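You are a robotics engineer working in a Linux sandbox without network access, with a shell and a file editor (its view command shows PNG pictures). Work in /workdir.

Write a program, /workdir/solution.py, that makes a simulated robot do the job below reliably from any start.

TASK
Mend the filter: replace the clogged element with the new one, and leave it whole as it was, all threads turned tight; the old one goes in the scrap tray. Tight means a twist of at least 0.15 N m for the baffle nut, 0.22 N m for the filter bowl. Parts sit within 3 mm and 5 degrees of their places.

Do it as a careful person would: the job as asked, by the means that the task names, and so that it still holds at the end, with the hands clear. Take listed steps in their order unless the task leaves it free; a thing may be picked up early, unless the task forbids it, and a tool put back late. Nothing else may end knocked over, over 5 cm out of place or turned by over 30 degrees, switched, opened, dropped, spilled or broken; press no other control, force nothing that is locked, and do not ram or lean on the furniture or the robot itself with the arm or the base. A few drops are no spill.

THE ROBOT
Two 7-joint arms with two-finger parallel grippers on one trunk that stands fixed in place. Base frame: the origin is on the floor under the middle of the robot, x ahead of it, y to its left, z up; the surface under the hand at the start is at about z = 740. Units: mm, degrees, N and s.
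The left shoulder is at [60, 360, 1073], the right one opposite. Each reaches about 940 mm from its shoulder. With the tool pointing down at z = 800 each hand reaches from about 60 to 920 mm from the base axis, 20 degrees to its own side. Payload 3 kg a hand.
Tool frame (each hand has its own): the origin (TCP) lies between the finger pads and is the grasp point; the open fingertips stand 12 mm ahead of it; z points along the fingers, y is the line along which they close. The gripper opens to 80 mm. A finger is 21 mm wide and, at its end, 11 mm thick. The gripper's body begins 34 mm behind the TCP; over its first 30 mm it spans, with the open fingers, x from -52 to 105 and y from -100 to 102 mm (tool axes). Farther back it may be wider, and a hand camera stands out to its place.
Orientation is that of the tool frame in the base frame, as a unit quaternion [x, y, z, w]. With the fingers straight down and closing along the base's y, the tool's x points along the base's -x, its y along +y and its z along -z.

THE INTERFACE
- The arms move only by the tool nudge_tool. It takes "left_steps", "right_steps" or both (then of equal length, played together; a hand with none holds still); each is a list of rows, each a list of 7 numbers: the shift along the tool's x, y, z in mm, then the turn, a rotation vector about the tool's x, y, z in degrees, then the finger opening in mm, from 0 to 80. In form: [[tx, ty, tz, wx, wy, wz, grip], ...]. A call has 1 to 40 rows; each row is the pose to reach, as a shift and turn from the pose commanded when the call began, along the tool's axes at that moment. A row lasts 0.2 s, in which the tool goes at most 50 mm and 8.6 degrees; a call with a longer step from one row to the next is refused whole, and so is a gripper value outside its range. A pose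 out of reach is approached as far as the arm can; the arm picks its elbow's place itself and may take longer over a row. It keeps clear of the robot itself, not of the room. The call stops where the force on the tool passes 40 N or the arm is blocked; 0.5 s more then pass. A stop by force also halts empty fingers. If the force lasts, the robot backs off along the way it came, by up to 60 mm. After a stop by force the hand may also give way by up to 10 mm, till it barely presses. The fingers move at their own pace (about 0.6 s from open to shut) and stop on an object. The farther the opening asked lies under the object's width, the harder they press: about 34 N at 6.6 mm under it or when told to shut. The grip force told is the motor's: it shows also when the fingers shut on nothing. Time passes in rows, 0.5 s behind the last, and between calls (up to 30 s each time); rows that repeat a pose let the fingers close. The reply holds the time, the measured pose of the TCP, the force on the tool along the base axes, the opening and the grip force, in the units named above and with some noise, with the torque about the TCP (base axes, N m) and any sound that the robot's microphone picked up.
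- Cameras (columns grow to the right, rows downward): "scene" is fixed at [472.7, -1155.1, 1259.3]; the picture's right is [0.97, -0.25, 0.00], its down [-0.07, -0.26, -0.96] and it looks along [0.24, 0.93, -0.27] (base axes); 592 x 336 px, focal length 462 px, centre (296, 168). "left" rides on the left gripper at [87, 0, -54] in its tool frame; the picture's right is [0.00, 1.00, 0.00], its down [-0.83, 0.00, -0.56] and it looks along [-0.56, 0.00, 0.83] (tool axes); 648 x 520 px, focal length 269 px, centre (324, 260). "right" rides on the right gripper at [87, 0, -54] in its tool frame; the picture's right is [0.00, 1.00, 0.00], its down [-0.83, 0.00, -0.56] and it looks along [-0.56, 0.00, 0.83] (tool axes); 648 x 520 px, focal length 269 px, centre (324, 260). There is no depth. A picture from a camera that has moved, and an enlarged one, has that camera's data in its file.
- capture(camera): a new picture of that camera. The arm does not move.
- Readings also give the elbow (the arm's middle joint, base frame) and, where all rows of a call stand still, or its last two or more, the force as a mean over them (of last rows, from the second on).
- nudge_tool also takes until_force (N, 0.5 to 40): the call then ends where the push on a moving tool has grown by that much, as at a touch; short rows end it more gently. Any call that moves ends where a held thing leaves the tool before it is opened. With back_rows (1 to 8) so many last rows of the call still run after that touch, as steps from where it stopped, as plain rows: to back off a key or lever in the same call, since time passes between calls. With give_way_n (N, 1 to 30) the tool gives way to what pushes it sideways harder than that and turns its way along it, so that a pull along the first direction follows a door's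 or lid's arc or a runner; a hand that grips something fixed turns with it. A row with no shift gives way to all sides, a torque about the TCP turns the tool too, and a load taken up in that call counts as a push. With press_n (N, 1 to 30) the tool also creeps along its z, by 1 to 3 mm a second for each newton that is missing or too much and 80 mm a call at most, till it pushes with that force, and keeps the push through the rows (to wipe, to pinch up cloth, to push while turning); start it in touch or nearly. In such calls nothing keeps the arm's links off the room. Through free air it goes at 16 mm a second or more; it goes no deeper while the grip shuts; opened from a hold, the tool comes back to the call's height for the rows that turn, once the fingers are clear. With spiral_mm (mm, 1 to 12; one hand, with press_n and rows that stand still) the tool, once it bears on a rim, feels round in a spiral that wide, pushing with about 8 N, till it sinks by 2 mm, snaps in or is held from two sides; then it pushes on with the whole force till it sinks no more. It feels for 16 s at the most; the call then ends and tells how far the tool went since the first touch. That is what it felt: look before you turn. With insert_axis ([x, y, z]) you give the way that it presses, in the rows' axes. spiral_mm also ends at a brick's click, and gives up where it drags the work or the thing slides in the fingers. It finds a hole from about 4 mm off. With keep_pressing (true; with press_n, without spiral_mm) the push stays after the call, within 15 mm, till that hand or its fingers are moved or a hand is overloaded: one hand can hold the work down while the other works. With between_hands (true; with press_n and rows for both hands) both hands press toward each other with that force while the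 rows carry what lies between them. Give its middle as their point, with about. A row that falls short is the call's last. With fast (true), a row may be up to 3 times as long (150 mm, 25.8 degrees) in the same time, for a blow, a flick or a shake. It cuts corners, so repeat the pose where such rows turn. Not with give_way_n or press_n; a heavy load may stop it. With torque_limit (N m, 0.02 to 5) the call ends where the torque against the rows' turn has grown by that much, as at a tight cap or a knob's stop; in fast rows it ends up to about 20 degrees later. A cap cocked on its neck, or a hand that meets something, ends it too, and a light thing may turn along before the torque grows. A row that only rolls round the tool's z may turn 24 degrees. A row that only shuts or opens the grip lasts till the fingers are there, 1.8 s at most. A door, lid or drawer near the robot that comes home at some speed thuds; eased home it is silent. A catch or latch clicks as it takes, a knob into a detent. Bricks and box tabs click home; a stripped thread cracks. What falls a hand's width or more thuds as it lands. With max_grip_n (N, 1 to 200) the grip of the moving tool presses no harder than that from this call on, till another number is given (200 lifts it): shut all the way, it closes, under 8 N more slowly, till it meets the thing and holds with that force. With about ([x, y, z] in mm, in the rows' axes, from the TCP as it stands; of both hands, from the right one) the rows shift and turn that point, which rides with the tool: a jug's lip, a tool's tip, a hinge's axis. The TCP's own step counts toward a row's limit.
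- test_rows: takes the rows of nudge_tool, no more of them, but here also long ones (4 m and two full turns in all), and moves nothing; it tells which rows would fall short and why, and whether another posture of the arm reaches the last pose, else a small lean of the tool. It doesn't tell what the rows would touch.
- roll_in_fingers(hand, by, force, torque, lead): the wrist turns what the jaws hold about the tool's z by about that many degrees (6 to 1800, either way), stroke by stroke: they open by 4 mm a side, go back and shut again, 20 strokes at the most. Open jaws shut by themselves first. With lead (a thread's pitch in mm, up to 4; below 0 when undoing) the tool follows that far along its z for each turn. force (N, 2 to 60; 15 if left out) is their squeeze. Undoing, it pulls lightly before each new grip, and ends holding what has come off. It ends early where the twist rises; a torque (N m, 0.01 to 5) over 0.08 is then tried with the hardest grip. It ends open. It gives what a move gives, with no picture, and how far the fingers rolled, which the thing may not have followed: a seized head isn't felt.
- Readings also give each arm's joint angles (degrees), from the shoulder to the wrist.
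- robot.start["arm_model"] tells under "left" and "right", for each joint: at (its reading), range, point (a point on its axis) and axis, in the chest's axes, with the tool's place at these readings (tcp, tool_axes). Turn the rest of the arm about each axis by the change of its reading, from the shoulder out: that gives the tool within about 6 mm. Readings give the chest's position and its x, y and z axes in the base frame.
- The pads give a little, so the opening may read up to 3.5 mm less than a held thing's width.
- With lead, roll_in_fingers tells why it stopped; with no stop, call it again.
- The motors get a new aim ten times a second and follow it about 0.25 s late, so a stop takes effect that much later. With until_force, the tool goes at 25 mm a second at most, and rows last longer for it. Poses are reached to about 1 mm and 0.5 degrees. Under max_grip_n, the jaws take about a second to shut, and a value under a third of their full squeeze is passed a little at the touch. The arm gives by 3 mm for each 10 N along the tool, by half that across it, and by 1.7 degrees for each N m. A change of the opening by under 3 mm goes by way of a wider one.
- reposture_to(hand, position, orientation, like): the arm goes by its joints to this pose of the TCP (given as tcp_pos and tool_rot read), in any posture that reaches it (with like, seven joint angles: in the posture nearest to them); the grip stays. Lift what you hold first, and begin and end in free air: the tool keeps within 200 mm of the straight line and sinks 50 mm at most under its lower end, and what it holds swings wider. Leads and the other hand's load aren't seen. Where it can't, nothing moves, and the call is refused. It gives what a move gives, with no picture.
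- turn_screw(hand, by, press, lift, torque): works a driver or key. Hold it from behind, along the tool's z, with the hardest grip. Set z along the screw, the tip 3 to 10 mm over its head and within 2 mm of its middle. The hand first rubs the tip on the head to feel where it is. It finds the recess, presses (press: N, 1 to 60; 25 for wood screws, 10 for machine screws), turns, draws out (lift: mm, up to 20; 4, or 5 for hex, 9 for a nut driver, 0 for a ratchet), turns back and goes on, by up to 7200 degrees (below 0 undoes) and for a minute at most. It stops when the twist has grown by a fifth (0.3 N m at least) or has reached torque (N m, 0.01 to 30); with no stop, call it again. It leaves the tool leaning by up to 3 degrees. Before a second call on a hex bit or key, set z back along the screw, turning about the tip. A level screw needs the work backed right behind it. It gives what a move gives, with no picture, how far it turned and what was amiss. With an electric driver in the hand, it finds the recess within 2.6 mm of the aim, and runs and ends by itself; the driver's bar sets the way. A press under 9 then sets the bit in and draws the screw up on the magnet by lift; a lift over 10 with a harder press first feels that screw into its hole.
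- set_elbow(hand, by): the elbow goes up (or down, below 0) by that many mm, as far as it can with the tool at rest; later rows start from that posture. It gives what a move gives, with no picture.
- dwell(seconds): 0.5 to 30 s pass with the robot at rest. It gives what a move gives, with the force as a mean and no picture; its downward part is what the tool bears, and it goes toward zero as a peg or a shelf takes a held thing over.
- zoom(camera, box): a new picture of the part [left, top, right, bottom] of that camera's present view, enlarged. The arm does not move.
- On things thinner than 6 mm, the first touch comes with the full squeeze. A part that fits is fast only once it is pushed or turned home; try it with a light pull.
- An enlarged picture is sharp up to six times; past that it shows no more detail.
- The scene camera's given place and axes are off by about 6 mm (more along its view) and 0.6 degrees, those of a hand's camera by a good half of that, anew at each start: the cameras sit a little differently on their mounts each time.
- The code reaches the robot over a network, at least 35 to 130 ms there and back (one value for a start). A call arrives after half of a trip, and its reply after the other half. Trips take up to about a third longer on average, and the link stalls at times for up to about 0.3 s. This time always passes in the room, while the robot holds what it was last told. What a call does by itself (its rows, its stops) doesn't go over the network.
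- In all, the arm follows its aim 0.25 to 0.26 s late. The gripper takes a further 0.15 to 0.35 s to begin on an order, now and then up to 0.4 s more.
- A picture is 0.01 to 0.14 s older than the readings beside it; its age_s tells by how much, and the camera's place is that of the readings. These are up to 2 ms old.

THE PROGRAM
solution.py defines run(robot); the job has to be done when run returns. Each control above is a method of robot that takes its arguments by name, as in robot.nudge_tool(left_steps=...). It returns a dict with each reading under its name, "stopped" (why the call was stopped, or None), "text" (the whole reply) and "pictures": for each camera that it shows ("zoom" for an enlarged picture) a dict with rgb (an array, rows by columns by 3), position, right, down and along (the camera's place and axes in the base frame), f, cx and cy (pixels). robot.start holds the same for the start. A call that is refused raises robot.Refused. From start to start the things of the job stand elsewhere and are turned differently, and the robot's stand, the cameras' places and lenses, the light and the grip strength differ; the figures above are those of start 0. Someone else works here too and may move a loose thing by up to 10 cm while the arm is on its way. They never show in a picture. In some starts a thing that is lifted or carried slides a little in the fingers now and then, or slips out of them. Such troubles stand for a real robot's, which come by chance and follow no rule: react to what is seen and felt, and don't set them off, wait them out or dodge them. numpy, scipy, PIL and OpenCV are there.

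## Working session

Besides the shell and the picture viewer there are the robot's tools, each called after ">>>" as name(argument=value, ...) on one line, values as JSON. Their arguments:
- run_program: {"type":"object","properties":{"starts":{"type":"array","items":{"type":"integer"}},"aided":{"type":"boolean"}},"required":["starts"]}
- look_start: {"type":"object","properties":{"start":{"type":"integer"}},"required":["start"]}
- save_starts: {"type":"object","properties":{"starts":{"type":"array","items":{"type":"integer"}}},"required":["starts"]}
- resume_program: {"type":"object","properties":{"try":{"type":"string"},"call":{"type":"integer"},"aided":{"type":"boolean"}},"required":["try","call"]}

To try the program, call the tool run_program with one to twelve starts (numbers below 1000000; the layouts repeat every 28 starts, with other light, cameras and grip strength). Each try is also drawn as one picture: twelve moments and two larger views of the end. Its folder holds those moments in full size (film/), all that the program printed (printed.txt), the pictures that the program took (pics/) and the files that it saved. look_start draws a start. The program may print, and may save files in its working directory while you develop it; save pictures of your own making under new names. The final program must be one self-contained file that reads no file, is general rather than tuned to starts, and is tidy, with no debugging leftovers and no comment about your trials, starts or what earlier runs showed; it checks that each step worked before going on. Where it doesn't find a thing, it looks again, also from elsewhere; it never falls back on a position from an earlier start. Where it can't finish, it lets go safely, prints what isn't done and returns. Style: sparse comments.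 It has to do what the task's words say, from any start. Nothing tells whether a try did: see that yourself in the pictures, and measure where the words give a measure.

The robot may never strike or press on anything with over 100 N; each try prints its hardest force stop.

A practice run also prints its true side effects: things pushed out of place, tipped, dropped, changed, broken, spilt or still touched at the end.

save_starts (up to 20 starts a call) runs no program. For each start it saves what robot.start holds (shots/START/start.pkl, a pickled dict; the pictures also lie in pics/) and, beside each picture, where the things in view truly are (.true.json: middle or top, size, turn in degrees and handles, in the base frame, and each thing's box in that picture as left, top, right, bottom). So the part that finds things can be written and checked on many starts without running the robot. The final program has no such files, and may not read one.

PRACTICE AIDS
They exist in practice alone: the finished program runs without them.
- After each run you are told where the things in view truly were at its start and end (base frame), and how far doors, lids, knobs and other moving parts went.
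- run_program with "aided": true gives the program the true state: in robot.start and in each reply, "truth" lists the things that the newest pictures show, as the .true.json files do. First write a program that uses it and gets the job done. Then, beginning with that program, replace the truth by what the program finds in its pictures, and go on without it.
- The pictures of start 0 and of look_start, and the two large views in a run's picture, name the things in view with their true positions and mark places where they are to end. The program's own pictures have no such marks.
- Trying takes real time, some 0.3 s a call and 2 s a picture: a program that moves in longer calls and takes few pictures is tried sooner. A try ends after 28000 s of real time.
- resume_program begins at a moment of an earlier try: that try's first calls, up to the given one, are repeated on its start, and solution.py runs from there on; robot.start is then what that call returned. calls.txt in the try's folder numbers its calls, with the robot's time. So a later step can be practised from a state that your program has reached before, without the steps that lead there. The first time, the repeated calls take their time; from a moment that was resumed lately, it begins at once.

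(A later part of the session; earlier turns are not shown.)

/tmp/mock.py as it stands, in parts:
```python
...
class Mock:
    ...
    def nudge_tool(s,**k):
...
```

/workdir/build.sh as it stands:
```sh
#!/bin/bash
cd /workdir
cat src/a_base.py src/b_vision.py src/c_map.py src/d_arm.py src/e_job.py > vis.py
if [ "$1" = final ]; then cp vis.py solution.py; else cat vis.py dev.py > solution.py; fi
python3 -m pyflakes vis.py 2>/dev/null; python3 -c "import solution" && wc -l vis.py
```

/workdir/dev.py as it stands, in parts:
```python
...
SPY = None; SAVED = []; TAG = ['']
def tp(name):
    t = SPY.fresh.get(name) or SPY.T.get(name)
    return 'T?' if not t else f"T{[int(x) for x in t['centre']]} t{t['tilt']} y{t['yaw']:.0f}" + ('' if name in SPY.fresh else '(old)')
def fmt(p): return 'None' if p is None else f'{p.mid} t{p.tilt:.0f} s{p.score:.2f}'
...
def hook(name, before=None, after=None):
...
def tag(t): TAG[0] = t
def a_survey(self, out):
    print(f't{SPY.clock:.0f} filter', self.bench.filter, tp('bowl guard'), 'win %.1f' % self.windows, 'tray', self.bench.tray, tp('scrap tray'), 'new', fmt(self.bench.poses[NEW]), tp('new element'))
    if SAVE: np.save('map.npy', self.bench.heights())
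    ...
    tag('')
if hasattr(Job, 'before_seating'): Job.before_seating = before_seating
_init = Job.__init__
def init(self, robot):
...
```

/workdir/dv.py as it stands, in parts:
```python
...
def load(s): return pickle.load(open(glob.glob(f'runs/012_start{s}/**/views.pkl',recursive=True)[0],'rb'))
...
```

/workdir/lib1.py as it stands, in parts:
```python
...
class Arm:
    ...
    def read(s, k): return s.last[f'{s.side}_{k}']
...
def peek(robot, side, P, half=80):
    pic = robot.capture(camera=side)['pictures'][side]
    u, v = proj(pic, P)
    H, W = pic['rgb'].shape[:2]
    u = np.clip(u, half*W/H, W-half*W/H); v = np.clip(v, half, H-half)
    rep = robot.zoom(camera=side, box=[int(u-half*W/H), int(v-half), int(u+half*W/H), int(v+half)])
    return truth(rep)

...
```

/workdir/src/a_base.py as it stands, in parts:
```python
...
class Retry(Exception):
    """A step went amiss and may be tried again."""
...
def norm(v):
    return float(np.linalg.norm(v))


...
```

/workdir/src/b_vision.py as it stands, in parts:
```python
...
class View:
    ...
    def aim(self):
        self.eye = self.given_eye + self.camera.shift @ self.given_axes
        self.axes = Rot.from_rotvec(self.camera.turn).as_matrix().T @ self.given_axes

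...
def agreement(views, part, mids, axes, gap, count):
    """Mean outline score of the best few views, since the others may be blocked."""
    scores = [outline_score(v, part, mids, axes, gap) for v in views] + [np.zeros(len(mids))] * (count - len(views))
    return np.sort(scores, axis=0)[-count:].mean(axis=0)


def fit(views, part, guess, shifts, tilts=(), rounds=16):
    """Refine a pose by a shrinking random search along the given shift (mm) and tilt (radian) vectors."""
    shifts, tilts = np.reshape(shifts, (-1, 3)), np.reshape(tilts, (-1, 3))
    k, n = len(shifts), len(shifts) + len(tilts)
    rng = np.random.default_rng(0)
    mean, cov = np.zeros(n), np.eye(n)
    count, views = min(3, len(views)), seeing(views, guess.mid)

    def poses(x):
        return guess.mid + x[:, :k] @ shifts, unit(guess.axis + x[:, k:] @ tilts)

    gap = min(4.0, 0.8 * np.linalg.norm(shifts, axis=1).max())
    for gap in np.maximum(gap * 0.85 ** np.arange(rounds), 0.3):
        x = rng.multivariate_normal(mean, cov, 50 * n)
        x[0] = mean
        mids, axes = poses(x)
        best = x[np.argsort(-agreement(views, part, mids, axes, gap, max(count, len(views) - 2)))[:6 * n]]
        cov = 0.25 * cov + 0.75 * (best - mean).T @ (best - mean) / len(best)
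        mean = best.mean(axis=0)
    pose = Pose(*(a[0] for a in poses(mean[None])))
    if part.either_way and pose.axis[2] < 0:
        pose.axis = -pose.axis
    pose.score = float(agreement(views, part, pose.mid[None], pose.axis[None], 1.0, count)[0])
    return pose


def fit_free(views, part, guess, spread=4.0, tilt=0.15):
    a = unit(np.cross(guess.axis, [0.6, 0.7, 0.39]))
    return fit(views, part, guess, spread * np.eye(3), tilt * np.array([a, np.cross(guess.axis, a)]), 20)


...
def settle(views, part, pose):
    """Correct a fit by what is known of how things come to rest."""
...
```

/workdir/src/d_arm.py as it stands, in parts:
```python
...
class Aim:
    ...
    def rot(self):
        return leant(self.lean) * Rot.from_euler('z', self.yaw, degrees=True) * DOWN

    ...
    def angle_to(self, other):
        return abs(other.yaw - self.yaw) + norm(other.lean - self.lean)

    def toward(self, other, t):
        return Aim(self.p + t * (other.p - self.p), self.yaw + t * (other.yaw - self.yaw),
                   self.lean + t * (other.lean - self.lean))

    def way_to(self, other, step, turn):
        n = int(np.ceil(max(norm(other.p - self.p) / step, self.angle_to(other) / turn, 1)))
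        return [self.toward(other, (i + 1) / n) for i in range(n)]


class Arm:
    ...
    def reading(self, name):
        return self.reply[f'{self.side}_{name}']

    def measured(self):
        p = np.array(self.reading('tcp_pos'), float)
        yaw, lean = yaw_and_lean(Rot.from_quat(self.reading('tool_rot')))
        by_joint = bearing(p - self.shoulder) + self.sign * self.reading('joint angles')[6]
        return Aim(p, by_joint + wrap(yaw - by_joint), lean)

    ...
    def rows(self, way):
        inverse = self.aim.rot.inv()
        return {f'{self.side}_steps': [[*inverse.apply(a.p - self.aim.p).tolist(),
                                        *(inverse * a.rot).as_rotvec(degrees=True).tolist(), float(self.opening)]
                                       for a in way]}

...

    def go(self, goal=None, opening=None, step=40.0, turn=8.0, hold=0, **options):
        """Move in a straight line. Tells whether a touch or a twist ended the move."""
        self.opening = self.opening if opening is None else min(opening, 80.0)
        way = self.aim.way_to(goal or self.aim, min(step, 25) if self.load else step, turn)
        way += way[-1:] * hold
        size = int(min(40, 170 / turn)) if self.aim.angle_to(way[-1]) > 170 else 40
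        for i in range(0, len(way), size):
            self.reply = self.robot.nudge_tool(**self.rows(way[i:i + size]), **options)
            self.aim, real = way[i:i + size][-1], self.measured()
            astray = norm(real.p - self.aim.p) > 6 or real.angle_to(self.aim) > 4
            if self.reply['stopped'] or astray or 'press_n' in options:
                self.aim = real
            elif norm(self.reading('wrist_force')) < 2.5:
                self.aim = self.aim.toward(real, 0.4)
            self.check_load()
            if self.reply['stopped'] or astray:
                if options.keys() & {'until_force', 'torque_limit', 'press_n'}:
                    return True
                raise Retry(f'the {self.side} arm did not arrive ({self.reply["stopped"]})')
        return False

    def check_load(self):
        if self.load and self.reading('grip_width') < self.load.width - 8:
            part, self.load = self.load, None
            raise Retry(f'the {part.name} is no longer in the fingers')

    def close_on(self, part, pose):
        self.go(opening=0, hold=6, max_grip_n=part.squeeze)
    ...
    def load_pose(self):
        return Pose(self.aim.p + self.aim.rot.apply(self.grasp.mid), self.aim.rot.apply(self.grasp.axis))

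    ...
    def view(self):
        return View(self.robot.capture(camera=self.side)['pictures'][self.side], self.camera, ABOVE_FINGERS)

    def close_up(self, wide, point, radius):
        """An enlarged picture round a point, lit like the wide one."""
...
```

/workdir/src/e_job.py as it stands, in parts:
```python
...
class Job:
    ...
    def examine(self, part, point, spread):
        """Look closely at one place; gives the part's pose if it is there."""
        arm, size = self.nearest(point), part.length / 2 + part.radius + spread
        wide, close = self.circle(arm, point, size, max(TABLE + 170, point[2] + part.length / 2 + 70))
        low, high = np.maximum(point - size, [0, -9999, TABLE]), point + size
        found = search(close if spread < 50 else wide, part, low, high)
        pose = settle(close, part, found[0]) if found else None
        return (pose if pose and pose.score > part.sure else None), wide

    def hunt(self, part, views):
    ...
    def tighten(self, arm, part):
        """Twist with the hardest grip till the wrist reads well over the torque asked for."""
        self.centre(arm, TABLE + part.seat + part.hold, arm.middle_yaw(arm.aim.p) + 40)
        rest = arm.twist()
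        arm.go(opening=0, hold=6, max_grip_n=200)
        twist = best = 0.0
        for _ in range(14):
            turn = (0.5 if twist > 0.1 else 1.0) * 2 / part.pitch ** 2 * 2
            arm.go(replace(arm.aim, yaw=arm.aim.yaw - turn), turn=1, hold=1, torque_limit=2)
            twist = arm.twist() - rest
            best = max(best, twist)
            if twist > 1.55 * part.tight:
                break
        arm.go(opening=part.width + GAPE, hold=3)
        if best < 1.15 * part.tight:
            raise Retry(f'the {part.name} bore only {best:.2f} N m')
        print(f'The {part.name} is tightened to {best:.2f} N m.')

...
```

View /tmp/o.png

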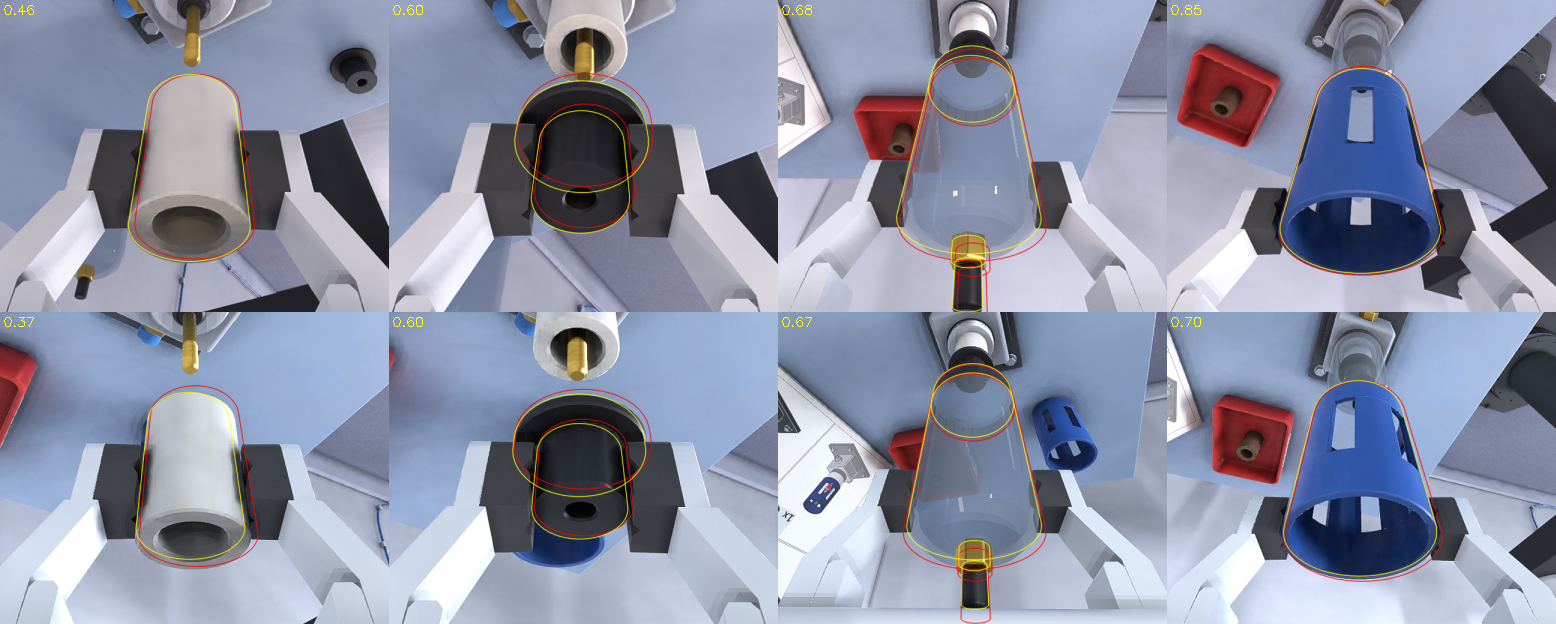

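```bash
cd /workdir && python3 - <<'E'
s=open('src/b_vision.py').read()
s=s.replace("pose.score = float(agreement(views, part, pose.mid[None], pose.axis[None], 1.0, count)[0])","pose.score = float(agreement(views, part, pose.mid[None], pose.axis[None], 1.5, count)[0])")
open('src/b_vision.py','w').write(s)
s=open('src/e_job.py').read()
s=s.replace("""        pose = settle(close, part, found[0]) if found else None
        return (pose if pose and pose.score > part.sure else None), wide
""","""        pose = fit_free(close, part, found[0], 2.0, 0.05) if found else None
        return (settle(close, part, pose) if pose and pose.score > part.sure else None), wide
""")
s=s.replace("""            best = max(best, twist)
""","""            best = max(best, twist)
            print(f'   twist {twist:.2f}', end='')
""")
open('src/e_job.py','w').write(s)
s=open('src/d_arm.py').read()
old=s[s.index("    def go(self"):s.index("    def check_load")]
new='''    def go(self, goal=None, opening=None, step=40.0, turn=8.0, hold=0, **options):
        """Move in a straight line. Tells whether a touch or a twist ended the move."""
        self.opening = self.opening if opening is None else min(opening, 80.0)
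        goal, misses = goal or self.aim, 0
        while misses < 3:
            way = self.aim.way_to(goal, min(step, 25) if self.load else step, turn)
            way += way[-1:] * hold
            size = int(min(40, 170 / turn)) if self.aim.angle_to(goal) > 170 else 40
            self.reply = self.robot.nudge_tool(**self.rows(way[:size]), **options)
            self.aim, real = way[:size][-1], self.measured()
            astray = norm(real.p - self.aim.p) > 6 or real.angle_to(self.aim) > 4
            if astray: print('   ASTRAY', self.aim, real, self.reply['text'][:600])
            if self.reply['stopped'] or astray or 'press_n' in options:
                self.aim = real
            elif norm(self.reading('wrist_force')) < 2.5:
                self.aim = self.aim.toward(real, 0.4)
            self.check_load()
            if self.reply['stopped'] or 'press_n' in options:
                if options.keys() & {'until_force', 'torque_limit', 'press_n'}:
                    return True
                break
            if len(way) <= size and not astray:
                return False
            misses += astray
        raise Retry(f'the {self.side} arm did not arrive ({self.reply["stopped"] or "out of reach"})')

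'''
s=s.replace(old,new)
open('src/d_arm.py','w').write(s)
s=open('dev.py').read()
s=s.replace("_init = Job.__init__","""def peek(self, arm, what):
    if arm.load:
        tag('hand ' + arm.load.name); lp = arm.load_pose(); arm.close_up(arm.view(), lp.mid, arm.load.length / 2 + arm.load.radius + 10); tag('')
        t = SPY.fresh.get(arm.load.name)
        if t and (norm(lp.mid - t['centre']) > 2.8 or abs(lp.tilt - t['tilt']) > 2.5):
            print(f'  t{SPY.clock:.0f} SLID {what}', arm.load.name, fmt(lp), tp(arm.load.name), 'tool', arm.aim.rot.inv().apply(t['centre'] - lp.mid), 'w', arm.reading('grip_width'))
_travel = Job.travel
def travel(self, arm, goal):
    peek(self, arm, 'lifted'); _travel(self, arm, goal); peek(self, arm, 'carried')
Job.travel = travel
_init = Job.__init__""")
s=s.replace("if hasattr(Job, 'before_seating'): Job.before_seating = before_seating\n","")
s=s.replace("def a_survey(self, out):","hook('attempt', None, lambda s, out, *a: None)\ndef a_survey(self, out):")
open('dev.py','w').write(s)
E
./build.sh; cat /tmp/t4.py; python3 /tmp/t4.py 2>&1 | tail -30; python3 /tmp/mock.py 1 2>&1 | tail -5
```

```text
1109 vis.py
from common import *
for s in STARTS:
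    T,P,views,wide=prep(s)
    t=time.time()
    ps=search(wide,NEW,(500,-650,745),(980,450,800)); p=ps[0]
    n=T['new element']
    print(s,p.mid-n['centre'],round(p.tilt),n['tilt'],round(p.score,2),len(seeing(wide,p.mid)),round(time.time()-t,1),[(q.mid.round().tolist(),round(q.score,2)) for q in ps if norm(q.mid-p.mid)>15][:2])
    t=time.time()
    ps=search([views[k] for k in ('startl','startr','s1r','s2l')],GUARD,(500,-650,800),(980,450,870)); p=ps[0]
    print('     guard',p.mid-P,round(p.tilt),round(p.score,2),round(time.time()-t,1),[(q.mid.round().tolist(),round(q.score,2)) for q in ps if norm(q.mid-p.mid)>15][:2])
0 [0.62 1.42 0.34] 37 37 0.83 8 6.6 [([826.0, -447.0, 753.0], 0.5), ([826.0, -447.0, 753.0], 0.5)]
     guard [-0.45 -0.06  0.74] 0 0.66 1.2 [([749.0, -76.0, 795.0], 0.39)]
2 [-0.82  0.09 -0.35] 1 0 0.8 9 8.4 [([822.0, -397.0, 753.0], 0.52), ([822.0, -397.0, 753.0], 0.52)]
     guard [-0.06 -0.31 -0.52] 1 0.67 1.4 [([740.0, -52.0, 793.0], 0.36)]
3 [-0.4  -0.4   0.09] 4 0 0.73 4 6.2 [([823.0, -396.0, 754.0], 0.52), ([760.0, -85.0, 741.0], 0.35)]
     guard [-0.09  0.43  0.24] 0 0.63 1.3 []
7 [-0.15 -0.59  1.19] 3 0 0.69 3 5.1 [([824.0, -347.0, 755.0], 0.49), ([824.0, -347.0, 755.0], 0.49)]
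     guard [ 0.11 -0.94  0.81] 1 0.52 1.2 [([742.0, 23.0, 798.0], 0.38), ([730.0, 8.0, 801.0], 0.21)]
9 [0.43 0.08 0.84] 2 0 0.76 8 8.5 [([760.0, -135.0, 742.0], 0.33), ([700.0, -135.0, 747.0], 0.32)]
     guard [-0.19  0.27 -0.15] 1 0.63 0.9 []
10 [-0.23  0.55 -0.37] 1 0 0.86 7 6.8 [([828.0, -448.0, 750.0], 0.54), ([932.0, -304.0, 754.0], 0.43)]
     guard [ 0.08 -0.37  0.14] 1 0.69 1.1 [([741.0, -75.0, 789.0], 0.47)]
13 [-0.1  -0.29  1.46] 89 90 0.84 9 7.6 [([824.0, -448.0, 757.0], 0.5), ([931.0, -42.0, 760.0], 0.36)]
     guard [0.21 0.41 0.05] 0 0.59 1.1 [([733.0, -83.0, 802.0], 0.32)]
16 [1.02 0.35 1.22] 88 90 0.84 7 7.7 [([824.0, -397.0, 753.0], 0.5), ([760.0, -84.0, 741.0], 0.25)]
     guard [-0.1  -0.03  0.91] 0 0.66 0.9 []
18 [ 1.68 -0.22 -0.23] 5 0 0.67 5 6.2 [([825.0, -347.0, 753.0], 0.53), ([700.0, -32.0, 747.0], 0.29)]
     guard [-0.11 -0.22 -0.84] 1 0.64 1.2 [([742.0, 26.0, 796.0], 0.41)]
19 [-1.19  0.54  1.21] 1 0 0.9 9 7.3 [([825.0, -346.0, 754.0], 0.49), ([652.0, -355.0, 746.0], 0.37)]
     guard [-0.43  0.76  0.81] 1 0.54 1.0 [([743.0, 29.0, 795.0], 0.4)]
20 [ 0.89 -1.16 -0.62] 0 0 0.89 9 8.6 [([825.0, -496.0, 753.0], 0.52), ([825.0, -497.0, 755.0], 0.52)]
     guard [-0.03 -0.18  0.57] 0 0.63 1.3 [([743.0, -155.0, 792.0], 0.45)]
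26 [-1.1  -0.34 -0.86] 1 0 0.91 8 9.5 [([822.0, -448.0, 754.0], 0.51), ([699.0, -135.0, 741.0], 0.32)]
     guard [-0.07 -0.51 -0.27] 1 0.62 1.3 [([744.0, -74.0, 795.0], 0.41)]
    V=load(s); T={}
  File "/workdir/dv.py", line 2, in load
    def load(s): return pickle.load(open(glob.glob(f'runs/012_start{s}/**/views.pkl',recursive=True)[0],'rb'))
                                         ~~~~~~~~~~~~~~~~~~~~~~~~~~~~~~~~~~~~~~~~~~~~~~~~~~~~~~~~~~~^^^
IndexError: list index out of range
```

>>> run_program(starts=[13,7,16,3,10,26,2,18,19,20,9,4], aided=true)

```text
start 13: the program ran to its end; ended at 1015 s after 372 calls; force stops 0; side effects: none; picture: runs/015_start13/film.png
truly, at the start (base frame, mm): new element middle [652.0, -104.0, 752.0], turned 80.0 degrees; baffle nut middle [730.0, -90.0, 852.0], turned -90.0 degrees; filter bowl middle [730.0, -90.0, 847.0], turned -90.0 degrees; bowl guard middle [730.0, -90.0, 834.0], turned -90.0 degrees; clogged element middle [730.0, -90.0, 824.0], turned -90.0 degrees; flt scrap top [830.0, 100.0, 744.0], turned -90.0 degrees; front cap middle [689.0, -485.0, 766.0], turned -90.0 degrees; black barrel middle [802.0, -473.0, 809.0], turned 0.0 degrees; scrap tray middle [830.0, 100.0, 755.0], turned -90.0 degrees; spares block middle [820.0, -270.0, 751.0], turned -90.0 degrees
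truly, at the end (base frame, mm): new element middle [731.0, -89.0, 824.0], turned -134.0 degrees; baffle nut middle [730.0, -90.0, 852.0], turned -125.0 degrees; filter bowl middle [730.0, -90.0, 848.0], turned -100.0 degrees; bowl guard middle [730.0, -90.0, 834.0], turned -88.0 degrees; clogged element middle [831.0, 99.0, 762.0], turned -90.0 degrees; flt scrap top [830.0, 100.0, 744.0], turned -90.0 degrees; front cap middle [689.0, -485.0, 766.0], turned -90.0 degrees; buffer ring middle [695.0, -555.0, 766.0], turned 0.0 degrees; black barrel middle [802.0, -473.0, 809.0], turned 0.0 degrees; barrel board middle [740.0, -510.0, 752.0], turned -90.0 degrees
([729.5, -91.2, 870.8]), yaw=74.885672687055, lean=array([0.3, 0. ])) clock: 852.1
left_tcp_pos: [470.9, 398.6, 1079.4]
left_tool_rot: [0.001, 1.0, 0.0, 0.001]
left_wrist_force: [0.2, 0.3, -0.5]
left_wrist_torque: [0.01, 0.03, 0.02]
left_grip_width: 47.3
left_gripper_force: 0.1
left_joint angles: [-42.7, -28.9, 34.1, 141.6, 17.6, 63.9, -20.0]
left_elbow: [21.1, 263.5, 1382.3]
right_tcp_pos: [729.5, -91.2, 870.8]
right_tool_rot: [-0.608, 0.794, -0.001, 0.002]
right_wrist_force: [2.9, -0.6, 0.0]
right_wrist_torque: [0.01, -0.08, -0.03]
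right_grip_width: 47.2
right_gripper_force: 20.9
right_joint angles: [9.1, 45.0, 16.5, 83.4, -14.5, 53.5, -45.3]
right_elbow: [334
   t857 r [729.6, -91.2, 870.7] w47.2 row 4 (right hand): it sank and bears again, or is held from two sides ['the right tool went since the first touch: [0.0, 0.0, 0.0]']
   t931 r [730.9, -89.7, 866.6] w71.1  ['fingers rolled: 1070.0']
   t956 r [730.7, -88.1, 868.4] w72.0 the twist at the wrist rose to the torque asked for ['fingers rolled: 2.0']
   twist 0.37The filter bowl is tightened to 0.37 N m.
  t978 confirm filter bowl [730.5 -88.9 847. ] -> [730.  -89.4 847. ] t0 s0.97 T[730, -90, 848] t0 y-100 
Done: fit the filter bowl.
  t978 plan bowl guard right [656.6  60.3 812. ] yaw 105 [0. 0.] -> [730.5 -88.9 834. ] goal
  t983 confirm bowl guard [656.6  60.3 778. ] -> [658.6  61.1 778. ] t0 s0.90 T[657, 61, 778] t0 y-90 turn -2
  t991 deliver [730.4 -88.6 867.2] yaw 107 [-0.   0.1]
   t1003 r [730.0, -89.1, 867.4] w54.9 row 32 (right hand): touch ['heard: snap']
   ASTRAY Aim(p=array([730.4, -88.6, 861.2]), yaw=107.22553179408322, lean=array([-0. ,  0.1])) Aim(p=array([730. , -89.1, 867.4]), yaw=107.24586494379233, lean=array([-0. ,  0.2])) clock: 1002.6
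left_tcp_pos: [470.7, 398.5, 1079.4]
left_tool_rot: [0.001, 1.0, 0.0, 0.001]
left_wrist_force: [0.5, 0.4, -0.7]
left_wrist_torque: [0.0, 0.01, -0.03]
left_grip_width: 47.3
left_gripper_force: 0.1
left_joint angles: [-42.4, -28.9, 33.9, 141.6, 17.5, 63.9, -19.9]
left_elbow: [22.4, 263.9, 1384.0]
right_tcp_pos: [730.0, -89.1, 867.4]
right_tool_rot: [0.805, -0.593, -0.001, -0.001]
right_wrist_force: [-2.3, 0.5, -1.9]
right_wrist_torque: [0.02, 0.02, -0.01]
right_grip_width: 54.9
right_gripper_force: 20.2
right_joint angles: [6.2, 46.3, 20.5, 82.8, -18.0, 54.2, -75.8]
right_elbow: [3
  t1007 confirm bowl guard [730.5 -88.9 834. ] -> [729.3 -89.6 834. ] t0 s0.66 T[730, -90, 834] t0 y-88 turn 1
Done: fit the bowl guard.
END t 1015.4 cpu 43.07265386

start 7: the program ran to its end; ended at 1056 s after 391 calls; force stops 0; side effects: none; picture: runs/015_start7/film.png
truly, at the start (base frame, mm): new element middle [907.0, -214.0, 758.0], turned -90.0 degrees; baffle nut middle [730.0, 10.0, 852.0], turned -90.0 degrees; filter bowl middle [730.0, 10.0, 847.0], turned -90.0 degrees; bowl guard middle [730.0, 10.0, 834.0], turned -90.0 degrees; clogged element middle [730.0, 10.0, 824.0], turned -90.0 degrees; flt scrap top [830.0, 200.0, 744.0], turned -90.0 degrees; front cap middle [689.0, -385.0, 766.0], turned -90.0 degrees; black barrel middle [802.0, -373.0, 809.0], turned 0.0 degrees; buffer ring middle [695.0, -455.0, 766.0], turned 0.0 degrees; barrel board middle [740.0, -410.0, 752.0], turned -90.0 degrees; piston rod middle [802.0, -452.0, 843.0], turned 0.0 degrees; spares block middle [820.0, -170.0, 751.0], turned -90.0 degrees
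truly, at the end (base frame, mm): new element middle [730.0, 9.0, 824.0], turned -98.0 degrees; baffle nut middle [730.0, 10.0, 852.0], turned -110.0 degrees; filter bowl middle [730.0, 10.0, 848.0], turned -57.0 degrees; bowl guard middle [730.0, 10.0, 834.0], turned -88.0 degrees; clogged element middle [829.0, 201.0, 762.0], turned -150.0 degrees; flt scrap top [830.0, 200.0, 744.0], turned -90.0 degrees; front cap middle [689.0, -385.0, 766.0], turned -90.0 degrees; buffer ring middle [695.0, -455.0, 766.0], turned 0.0 degrees; rear cap middle [693.0, -580.0, 837.0], turned -90.0 degrees; barrel board middle [740.0, -410.0, 752.0], turned -90.0 degrees; black barrel middle [802.0, -373.0, 809.0], turned 0.0 degrees; piston rod middle [802.0, -452.0, 843.0], turned 0.0 degrees
que asked for ['fingers rolled: 274.0']
   twist -0.08   twist 0.06   twist 0.08   twist 0.12   twist 0.11   twist 0.20   twist 0.19   twist 0.26The baffle nut is tightened to 0.26 N m.
  t797 confirm baffle nut [729.7   9.2 851.5] -> [729.8   9.2 851.5] t0 s0.97 T[730, 10, 852] t0 y-110 
Done: fit the baffle nut.
  t797 plan filter bowl right [597.6 113.9 811. ] yaw 90 [0. 0.] -> [729.7   9.2 847. ] goal
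  t801 confirm filter bowl [597.6 113.9 791. ] -> [597.7 113.7 791. ] t0 s0.96 T[598, 114, 791] t0 y-60 
  t810 deliver [729.7   9.8 867.5] yaw 90 [0.  0.1]
   t819 r [730.8, 10.3, 873.5] w46.8 row 22 (right hand): touch 
   ASTRAY Aim(p=array([729.7,   9.8, 861.5]), yaw=89.99999999999999, lean=array([0. , 0.1])) Aim(p=array([730.8,  10.3, 873.5]), yaw=89.91901657954148, lean=array([ 0.1, -0.1])) clock: 818.9
left_tcp_pos: [469.4, 397.7, 1079.8]
left_tool_rot: [0.0, 1.0, 0.001, -0.001]
left_wrist_force: [-0.4, -0.3, 0.1]
left_wrist_torque: [-0.02, 0.02, 0.0]
left_grip_width: 48.7
left_gripper_force: 0.1
left_joint angles: [-48.7, -31.8, 39.5, 141.5, 21.4, 65.7, -22.9]
left_elbow: [24.4, 240.9, 1373.7]
right_tcp_pos: [730.8, 10.3, 873.5]
right_tool_rot: [-0.707, 0.708, -0.001, 0.0]
right_wrist_force: [-0.2, 1.0, -1.1]
right_wrist_torque: [0.02, 0.01, 0.02]
right_grip_width: 46.8
right_gripper_force: 22.1
right_joint angles: [18.5, 54.4, 16.4, 65.8, -15.1, 61.7, -54.3]
right_elbow: [342.
   t836 r [731.2, 11.4, 874.1] w46.8  ['the right tool went since the first touch: [-0.1, 0.1, -0.6]']
   t909 r [729.8, 9.9, 865.4] w71.2  ['fingers rolled: 1070.0']
   t936 r [729.7, 9.4, 865.2] w71.7 the twist at the wrist rose to the torque asked for ['fingers rolled: 16.0']
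   twist 0.17   twist 0.18   twist 0.20   twist 0.20   twist 0.19   twist 0.20   twist 0.14   twist 0.24   twist 0.35The filter bowl is tightened to 0.35 N m.
  t1016 confirm filter bowl [729.7   9.2 847. ] -> [730.2   9.4 847. ] t0 s0.94 T[730, 10, 848] t0 y-57 
Done: fit the filter bowl.
  t1016 plan bowl guard right [ 687.7 -151.   812. ] yaw 105 [0. 0.] -> [729.7   9.2 834. ] goal
  t1021 confirm bowl guard [ 687.7 -151.   778. ] -> [ 689.1 -151.4  778. ] t0 s0.92 T[687, -151, 778] t0 y-90 turn -3
  t1030 deliver [729.4  10.  868. ] yaw 108 [ 0.1 -0.2]
   t1041 r [729.0, 11.3, 867.8] w54.7 row 33 (right hand): touch ['heard: snap']
  t1045 confirm bowl guard [729.7   9.2 834. ] -> [729.2  10.1 834. ] t0 s0.61 T[730, 10, 834] t0 y-88 turn 1
Done: fit the bowl guard.
END t 1056.1 cpu 38.644766758

start 16: the program ran to its end; ended at 1049 s after 365 calls; force stops 0; side effects: none; picture: runs/015_start16/film.png
truly, at the start (base frame, mm): new element middle [651.0, -177.0, 752.0], turned -111.0 degrees; baffle nut middle [730.0, -40.0, 852.0], turned -90.0 degrees; filter bowl middle [730.0, -40.0, 847.0], turned -90.0 degrees; bowl guard middle [730.0, -40.0, 834.0], turned -90.0 degrees; clogged element middle [730.0, -40.0, 824.0], turned -90.0 degrees; flt scrap top [830.0, 150.0, 744.0], turned -90.0 degrees; spares block middle [722.0, -194.0, 751.0], turned -116.0 degrees; front cap middle [689.0, -435.0, 766.0], turned -90.0 degrees
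truly, at the end (base frame, mm): new element middle [730.0, -39.0, 824.0], turned -23.0 degrees; baffle nut middle [730.0, -40.0, 852.0], turned -122.0 degrees; filter bowl middle [730.0, -40.0, 848.0], turned -101.0 degrees; bowl guard middle [730.0, -40.0, 834.0], turned -88.0 degrees; clogged element middle [833.0, 148.0, 762.0], turned -104.0 degrees; flt scrap top [830.0, 150.0, 744.0], turned -90.0 degrees; front cap middle [689.0, -435.0, 766.0], turned -90.0 degrees; buffer ring middle [695.0, -505.0, 766.0], turned 0.0 degrees; black barrel middle [802.0, -423.0, 809.0], turned 0.0 degrees; barrel board middle [740.0, -460.0, 752.0], turned -90.0 degrees; piston rod middle [802.0, -502.0, 843.0], turned 0.0 degrees; rear cap middle [693.0, -630.0, 837.0], turned -90.0 degrees
.3, -40.7, 873.4]), yaw=75.04634376524152, lean=array([-0.1, -0.1])) clock: 882.2
left_tcp_pos: [471.0, 402.1, 1078.6]
left_tool_rot: [0.003, 1.0, -0.002, -0.001]
left_wrist_force: [0.0, 0.6, 0.5]
left_wrist_torque: [0.03, 0.02, -0.01]
left_grip_width: 48.4
left_gripper_force: 0.0
left_joint angles: [-45.1, -29.3, 35.6, 141.2, 18.6, 64.7, -21.7]
left_elbow: [24.8, 259.2, 1378.6]
right_tcp_pos: [729.3, -40.7, 873.4]
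right_tool_rot: [-0.609, 0.793, 0.0, -0.001]
right_wrist_force: [-2.4, -4.2, 0.7]
right_wrist_torque: [-0.01, -0.02, 0.01]
right_grip_width: 47.0
right_gripper_force: 21.3
right_joint angles: [14.5, 48.9, 15.3, 75.6, -13.7, 57.4, -42.7]
right_elbow: 
   t888 r [729.3, -40.7, 873.4] w47.0 row 4 (right hand): it sank and bears again, or is held from two sides ['the right tool went since the first touch: [0.0, 0.0, 0.0]']
   t961 r [729.6, -39.3, 867.6] w71.1  ['fingers rolled: 1060.0']
   t987 r [729.7, -39.2, 868.0] w71.1 the twist at the wrist rose to the torque asked for ['fingers rolled: 2.0']
   twist 0.36The filter bowl is tightened to 0.36 N m.
  t1008 confirm filter bowl [729.8 -39.3 847. ] -> [729.5 -40.7 847. ] t0 s0.94 T[730, -40, 848] t0 y-101 
Done: fit the filter bowl.
  t1008 plan bowl guard right [640.5  99.6 812. ] yaw 105 [0. 0.] -> [729.8 -39.3 834. ] goal
  t1013 confirm bowl guard [640.5  99.6 778. ] -> [639.   98.7 778. ] t0 s0.87 T[639, 99, 778] t0 y-90 turn -2
  t1021 deliver [730.  -40.1 867.7] yaw 107 [-0.  0.]
   t1033 r [730.4, -40.8, 868.7] w54.7 row 32 (right hand): touch ['heard: snap']
   ASTRAY Aim(p=array([730. , -40.1, 861.7]), yaw=106.81054081290904, lean=array([-0.,  0.])) Aim(p=array([730.4, -40.8, 868.7]), yaw=106.51240661188292, lean=array([ 0.1, -0.1])) clock: 1033.0
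left_tcp_pos: [471.2, 402.2, 1078.5]
left_tool_rot: [0.003, 1.0, -0.002, -0.002]
left_wrist_force: [0.5, 0.1, 0.2]
left_wrist_torque: [-0.03, 0.0, 0.01]
left_grip_width: 48.4
left_gripper_force: 0.0
left_joint angles: [-44.9, -29.2, 35.4, 141.2, 18.5, 64.7, -21.6]
left_elbow: [26.1, 262.0, 1379.3]
right_tcp_pos: [730.4, -40.8, 868.7]
right_tool_rot: [0.801, -0.598, 0.001, 0.0]
right_wrist_force: [0.2, -3.0, -5.4]
right_wrist_torque: [0.11, -0.19, -0.04]
right_grip_width: 54.7
right_gripper_force: 20.1
right_joint angles: [11.3, 50.0, 19.8, 75.7, -18.0, 57.2, -72.2]
right_elbow: [
  t1038 confirm bowl guard [729.8 -39.3 834. ] -> [731.2 -39.3 834. ] t0 s0.62 T[730, -40, 834] t0 y-88 turn 0
Done: fit the bowl guard.
END t 1048.5 cpu 41.931070202

start 3: the program ran to its end; ended at 1015 s after 334 calls; force stops 0; side effects: none; picture: runs/015_start3/film.png
truly, at the start (base frame, mm): new element middle [888.0, -249.0, 758.0], turned 47.0 degrees; baffle nut middle [730.0, -40.0, 852.0], turned -90.0 degrees; filter bowl middle [730.0, -40.0, 847.0], turned -90.0 degrees; bowl guard middle [730.0, -40.0, 834.0], turned -90.0 degrees; clogged element middle [730.0, -40.0, 824.0], turned -90.0 degrees; flt scrap top [830.0, 150.0, 744.0], turned -90.0 degrees; scrap tray middle [830.0, 150.0, 755.0], turned -90.0 degrees
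truly, at the end (base frame, mm): new element middle [730.0, -39.0, 824.0], turned 23.0 degrees; baffle nut middle [730.0, -40.0, 852.0], turned -110.0 degrees; filter bowl middle [730.0, -40.0, 848.0], turned -67.0 degrees; bowl guard middle [730.0, -40.0, 834.0], turned -87.0 degrees; clogged element middle [827.0, 149.0, 762.0], turned -105.0 degrees; flt scrap top [830.0, 150.0, 744.0], turned -90.0 degrees; front cap middle [689.0, -435.0, 766.0], turned -90.0 degrees; buffer ring middle [695.0, -505.0, 766.0], turned 0.0 degrees; black barrel middle [802.0, -423.0, 809.0], turned 0.0 degrees; barrel board middle [740.0, -460.0, 752.0], turned -90.0 degrees; piston rod middle [802.0, -502.0, 843.0], turned 0.0 degrees; rear cap middle [693.0, -630.0, 837.0], turned -90.0 degrees
9999999, lean=array([-0. , -0.1])) Aim(p=array([731.1, -40.3, 873.5]), yaw=89.75705006219725, lean=array([-0.1, -0.1])) clock: 847.9
left_tcp_pos: [470.0, 399.5, 1079.9]
left_tool_rot: [0.0, 1.0, -0.002, 0.001]
left_wrist_force: [0.4, -0.1, -0.2]
left_wrist_torque: [0.01, -0.03, -0.03]
left_grip_width: 48.5
left_gripper_force: 0.0
left_joint angles: [-42.1, -29.0, 33.4, 141.6, 17.4, 64.3, -20.0]
left_elbow: [19.4, 263.3, 1381.9]
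right_tcp_pos: [731.1, -40.3, 873.5]
right_tool_rot: [-0.706, 0.709, 0.0, -0.001]
right_wrist_force: [0.4, -0.8, -0.2]
right_wrist_torque: [-0.03, -0.04, 0.01]
right_grip_width: 46.6
right_gripper_force: 24.1
right_joint angles: [13.0, 49.1, 17.4, 75.7, -15.6, 57.5, -56.6]
right_elbow: 
   t864 r [730.3, -42.8, 873.2] w45.6 row 4 (right hand): it sank and bears again, or is held from two sides ['the right tool went since the first touch: [0.0, -2.4, -0.6]']
   t948 r [730.2, -40.0, 866.1] w69.8 the twist at the wrist rose to the torque asked for ['fingers rolled: 1022.0']
   twist 0.37The filter bowl is tightened to 0.37 N m.
  t973 confirm filter bowl [729.9 -40.6 847. ] -> [730.1 -40.9 847. ] t0 s0.97 T[730, -40, 848] t0 y-67 
Done: fit the filter bowl.
  t973 plan bowl guard right [ 658.3 -189.6  812. ] yaw 105 [0. 0.] -> [729.9 -40.6 834. ] goal
  t980 confirm bowl guard [ 658.3 -189.6  778. ] -> [ 657.7 -189.7  778. ] t0 s0.90 T[657, -190, 778] t0 y-90 turn -3
  t988 deliver [729.8 -40.4 868.5] yaw 108 [ 0.  -0.1]
   t1000 r [729.4, -40.6, 869.3] w54.8 row 32 (right hand): touch ['heard: snap']
   ASTRAY Aim(p=array([729.8, -40.4, 862.5]), yaw=107.55536441357174, lean=array([ 0. , -0.1])) Aim(p=array([729.4, -40.6, 869.3]), yaw=107.81886553211618, lean=array([ 0.2, -0.1])) clock: 1000.0
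left_tcp_pos: [470.0, 399.4, 1079.9]
left_tool_rot: [0.0, 1.0, -0.002, 0.001]
left_wrist_force: [0.5, -1.0, 0.5]
left_wrist_torque: [-0.01, -0.01, -0.01]
left_grip_width: 48.5
left_gripper_force: 0.2
left_joint angles: [-41.9, -28.9, 33.1, 141.7, 17.3, 64.2, -19.8]
left_elbow: [21.8, 267.5, 1385.3]
right_tcp_pos: [729.4, -40.6, 869.3]
right_tool_rot: [0.808, -0.589, 0.002, 0.0]
right_wrist_force: [1.2, -0.2, -1.7]
right_wrist_torque: [0.07, -0.07, 0.02]
right_grip_width: 54.8
right_gripper_force: 19.3
right_joint angles: [10.4, 50.3, 21.2, 75.7, -19.5, 57.5, -72.7]
right_elbow: [
  t1004 confirm bowl guard [729.9 -40.6 834. ] -> [729.6 -39.5 834. ] t0 s0.64 T[730, -40, 834] t0 y-87 turn 1
Done: fit the bowl guard.
END t 1015.0 cpu 37.987047466

start 10: the program ran to its end; ended at 1120 s after 440 calls; force stops 0; side effects: none; picture: runs/015_start10/film.png
truly, at the start (base frame, mm): new element middle [810.0, -181.0, 772.0], turned 45.0 degrees; baffle nut middle [730.0, -90.0, 852.0], turned -90.0 degrees; filter bowl middle [730.0, -90.0, 847.0], turned -90.0 degrees; bowl guard middle [730.0, -90.0, 834.0], turned -90.0 degrees; clogged element middle [730.0, -90.0, 824.0], turned -90.0 degrees; flt scrap top [830.0, 100.0, 744.0], turned -90.0 degrees; front cap middle [689.0, -485.0, 766.0], turned -90.0 degrees; black barrel middle [802.0, -473.0, 809.0], turned 0.0 degrees; buffer ring middle [695.0, -555.0, 766.0], turned 0.0 degrees; barrel board middle [740.0, -510.0, 752.0], turned -90.0 degrees; piston rod middle [802.0, -552.0, 843.0], turned 0.0 degrees
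truly, at the end (base frame, mm): new element middle [730.0, -89.0, 824.0], turned 45.0 degrees; baffle nut middle [730.0, -90.0, 852.0], turned -112.0 degrees; filter bowl middle [730.0, -90.0, 848.0], turned -73.0 degrees; bowl guard middle [730.0, -90.0, 834.0], turned -87.0 degrees; clogged element middle [828.0, 101.0, 762.0], turned -105.0 degrees; flt scrap top [831.0, 100.0, 744.0], turned -90.0 degrees; front cap middle [689.0, -485.0, 766.0], turned -90.0 degrees; buffer ring middle [695.0, -555.0, 766.0], turned 0.0 degrees; black barrel middle [802.0, -473.0, 809.0], turned 0.0 degrees; barrel board middle [740.0, -510.0, 752.0], turned -90.0 degrees
  778. ] -> [ 660.  -298.3  778. ] t0 s0.78 T[660, -299, 778] t0 y-105
  t1072 plan bowl guard right [ 660.  -298.3  812. ] yaw 150 [0. 0.] -> [730.  -89.1 834. ] goal
  t1077 confirm bowl guard [ 660.  -298.3  778. ] -> [ 663.  -300.2  778. ] t0 s0.73 T[660, -299, 778] t0 y-105 turn -18
  t1085 deliver [729.6 -89.  868.6] yaw 168 [-0.1  0. ]
  t1085 SLID lifted bowl guard [ 663.7 -299.4  793.2] t0 s0.00 T[661, -298, 793] t0 y-105 tool [-3.1  0.1  0.2] w 54.9
  t1090 SLID carried bowl guard [729.  -88.5 956.5] t0 s0.00 T[725, -88, 956] t0 y-87 tool [-4.   0.4  0.5] w 54.9
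   t1094 r [729.7, -89.2, 946.2] w54.9 row 13 (right hand): touch 
   ASTRAY Aim(p=array([729.6, -89. , 862.6]), yaw=167.59359239505352, lean=array([-0.1,  0. ])) Aim(p=array([729.7, -89.2, 946.2]), yaw=167.48413216183553, lean=array([-0.1,  0.1])) clock: 1093.9
left_tcp_pos: [471.6, 400.5, 1078.2]
left_tool_rot: [0.002, 1.0, -0.001, 0.003]
left_wrist_force: [0.3, -0.1, -0.9]
left_wrist_torque: [-0.03, -0.01, 0.0]
left_grip_width: 79.2
left_gripper_force: 0.1
left_joint angles: [-44.4, -29.5, 35.3, 141.8, 18.8, 64.0, -21.4]
left_elbow: [21.1, 257.3, 1380.2]
right_tcp_pos: [729.7, -89.2, 946.2]
right_tool_rot: [0.994, -0.109, -0.001, -0.001]
right_wrist_force: [0.3, 0.1, 0.2]
right_wrist_torque: [0.0, -0.01, 0.01]
right_grip_width: 54.9
right_gripper_force: 21.1
right_joint angles: [-2.5, 42.9, 33.2, 80.9, -24.5, 63.6, -132.8]
right_elbow
   t1105 r [733.1, -91.2, 868.3] w54.9  ['the right tool went since the first touch: [3.3, -0.6, -78.2]', 'heard: snap']
   ASTRAY Aim(p=array([729.7, -89.2, 946.2]), yaw=167.48413216183553, lean=array([-0.1,  0.1])) Aim(p=array([733.1, -91.2, 868.3]), yaw=167.71200847165875, lean=array([-0.8,  0.1])) clock: 1104.9
left_tcp_pos: [471.5, 400.6, 1078.2]
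left_tool_rot: [0.002, 1.0, -0.001, 0.003]
left_wrist_force: [0.7, -0.1, 0.6]
left_mean force: [-0.02, 0.09, 0.03]
left_wrist_torque: [-0.01, -0.03, -0.02]
left_grip_width: 79.2
left_gripper_force: 0.1
left_joint angles: [-44.3, -29.5, 35.3, 141.8, 18.8, 64.0, -21.4]
left_elbow: [21.1, 257.3, 1380.2]
right_tcp_pos: [733.1, -91.2, 868.3]
right_tool_rot: [0.994, -0.107, -0.007, 0.0]
right_wrist_force: [-1.0, 0.0, 3.8]
right_mean force: [-0.05, -0.15, 3.12]
right_wrist_torque: [-0.33, 0.03, -0.04]
right_grip_width: 54.9
right_gripper_force: 21.6

  t1109 confirm bowl guard [730.  -89.1 834. ] -> [730.4 -90.3 834. ] t0 s0.72 T[730, -90, 834] t0 y-87 turn 1
Done: fit the bowl guard.
END t 1119.8 cpu 57.316488058

start 26: the program ran to its end; ended at 1099 s after 387 calls; force stops 0; side effects: none; picture: runs/015_start26/film.png
truly, at the start (base frame, mm): new element middle [731.0, -207.0, 772.0], turned -38.0 degrees; baffle nut middle [730.0, -90.0, 852.0], turned -90.0 degrees; filter bowl middle [730.0, -90.0, 847.0], turned -90.0 degrees; bowl guard middle [730.0, -90.0, 834.0], turned -90.0 degrees; clogged element middle [730.0, -90.0, 824.0], turned -90.0 degrees; flt scrap top [830.0, 100.0, 744.0], turned -90.0 degrees; front cap middle [689.0, -485.0, 766.0], turned -90.0 degrees; black barrel middle [802.0, -473.0, 809.0], turned 0.0 degrees; spares block middle [754.0, -233.0, 751.0], turned -113.0 degrees; buffer ring middle [695.0, -555.0, 766.0], turned 0.0 degrees; barrel board middle [740.0, -510.0, 752.0], turned -90.0 degrees; piston rod middle [802.0, -552.0, 843.0], turned 0.0 degrees
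truly, at the end (base frame, mm): new element middle [731.0, -91.0, 824.0], turned -38.0 degrees; baffle nut middle [730.0, -90.0, 852.0], turned -127.0 degrees; filter bowl middle [730.0, -90.0, 848.0], turned 75.0 degrees; bowl guard middle [730.0, -90.0, 834.0], turned -88.0 degrees; clogged element middle [828.0, 101.0, 762.0], turned -90.0 degrees; flt scrap top [830.0, 100.0, 744.0], turned -90.0 degrees; front cap middle [689.0, -485.0, 766.0], turned -90.0 degrees; buffer ring middle [695.0, -555.0, 766.0], turned 0.0 degrees; black barrel middle [802.0, -473.0, 809.0], turned 0.0 degrees; barrel board middle [740.0, -510.0, 752.0], turned -90.0 degrees
nt since the first touch: [-0.1, -0.1, -0.3]']
   ASTRAY Aim(p=array([730.3, -90.5, 873. ]), yaw=56.52235476116504, lean=array([0., 0.])) Aim(p=array([732.6, -96.9, 869.9]), yaw=56.10450598909411, lean=array([ 0. , -0.3])) clock: 931.0
left_tcp_pos: [471.7, 400.1, 1082.1]
left_tool_rot: [0.004, 1.0, -0.001, 0.0]
left_wrist_force: [0.5, 0.0, 0.6]
left_wrist_torque: [0.01, 0.01, 0.0]
left_grip_width: 47.6
left_gripper_force: 0.1
left_joint angles: [-42.9, -28.8, 33.9, 141.1, 17.5, 64.5, -20.5]
left_elbow: [22.3, 262.2, 1383.3]
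right_tcp_pos: [732.6, -96.9, 869.9]
right_tool_rot: [-0.47, 0.882, -0.002, -0.001]
right_wrist_force: [-1.3, 1.9, 5.1]
right_wrist_torque: [0.0, -0.04, -0.03]
right_grip_width: 68.7
right_gripper_force: 0.0
right_joint angles: [11.2, 44.5, 13.2, 83.5, -11.8, 53.4, -28.3]
right_elbow: [331.4
   t1002 r [729.9, -89.0, 865.9] w69.7  ['fingers rolled: 1050.0']
   t1028 r [730.0, -91.0, 864.8] w69.7 the twist at the wrist rose to the torque asked for ['fingers rolled: 12.0']
   twist 0.25   twist 0.37The filter bowl is tightened to 0.37 N m.
  t1058 confirm filter bowl [730.3 -90.5 847. ] -> [730.1 -90.6 847. ] t0 s0.96 T[730, -90, 848] t0 y75 
Done: fit the filter bowl.
  t1058 plan bowl guard right [603.5  15.9 812. ] yaw 105 [0. 0.] -> [730.3 -90.5 834. ] goal
  t1064 confirm bowl guard [603.5  15.9 778. ] -> [604.3  16.  778. ] t0 s0.92 T[604, 16, 778] t0 y-90 turn -2
  t1072 deliver [730.6 -91.6 867.5] yaw 107 [ 0.  -0.1]
   t1084 r [730.4, -90.5, 868.1] w54.9 row 32 (right hand): touch ['heard: snap']
   ASTRAY Aim(p=array([730.6, -91.6, 861.5]), yaw=107.42416671695979, lean=array([ 0. , -0.1])) Aim(p=array([730.4, -90.5, 868.1]), yaw=107.24586494379231, lean=array([-0. ,  0.2])) clock: 1083.7
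left_tcp_pos: [471.9, 400.1, 1082.0]
left_tool_rot: [0.004, 1.0, -0.001, 0.0]
left_wrist_force: [-0.6, -0.4, -0.9]
left_wrist_torque: [0.02, 0.0, 0.0]
left_grip_width: 47.6
left_gripper_force: 0.0
left_joint angles: [-42.7, -28.7, 33.7, 141.1, 17.3, 64.5, -20.4]
left_elbow: [25.0, 262.6, 1384.0]
right_tcp_pos: [730.4, -90.5, 868.1]
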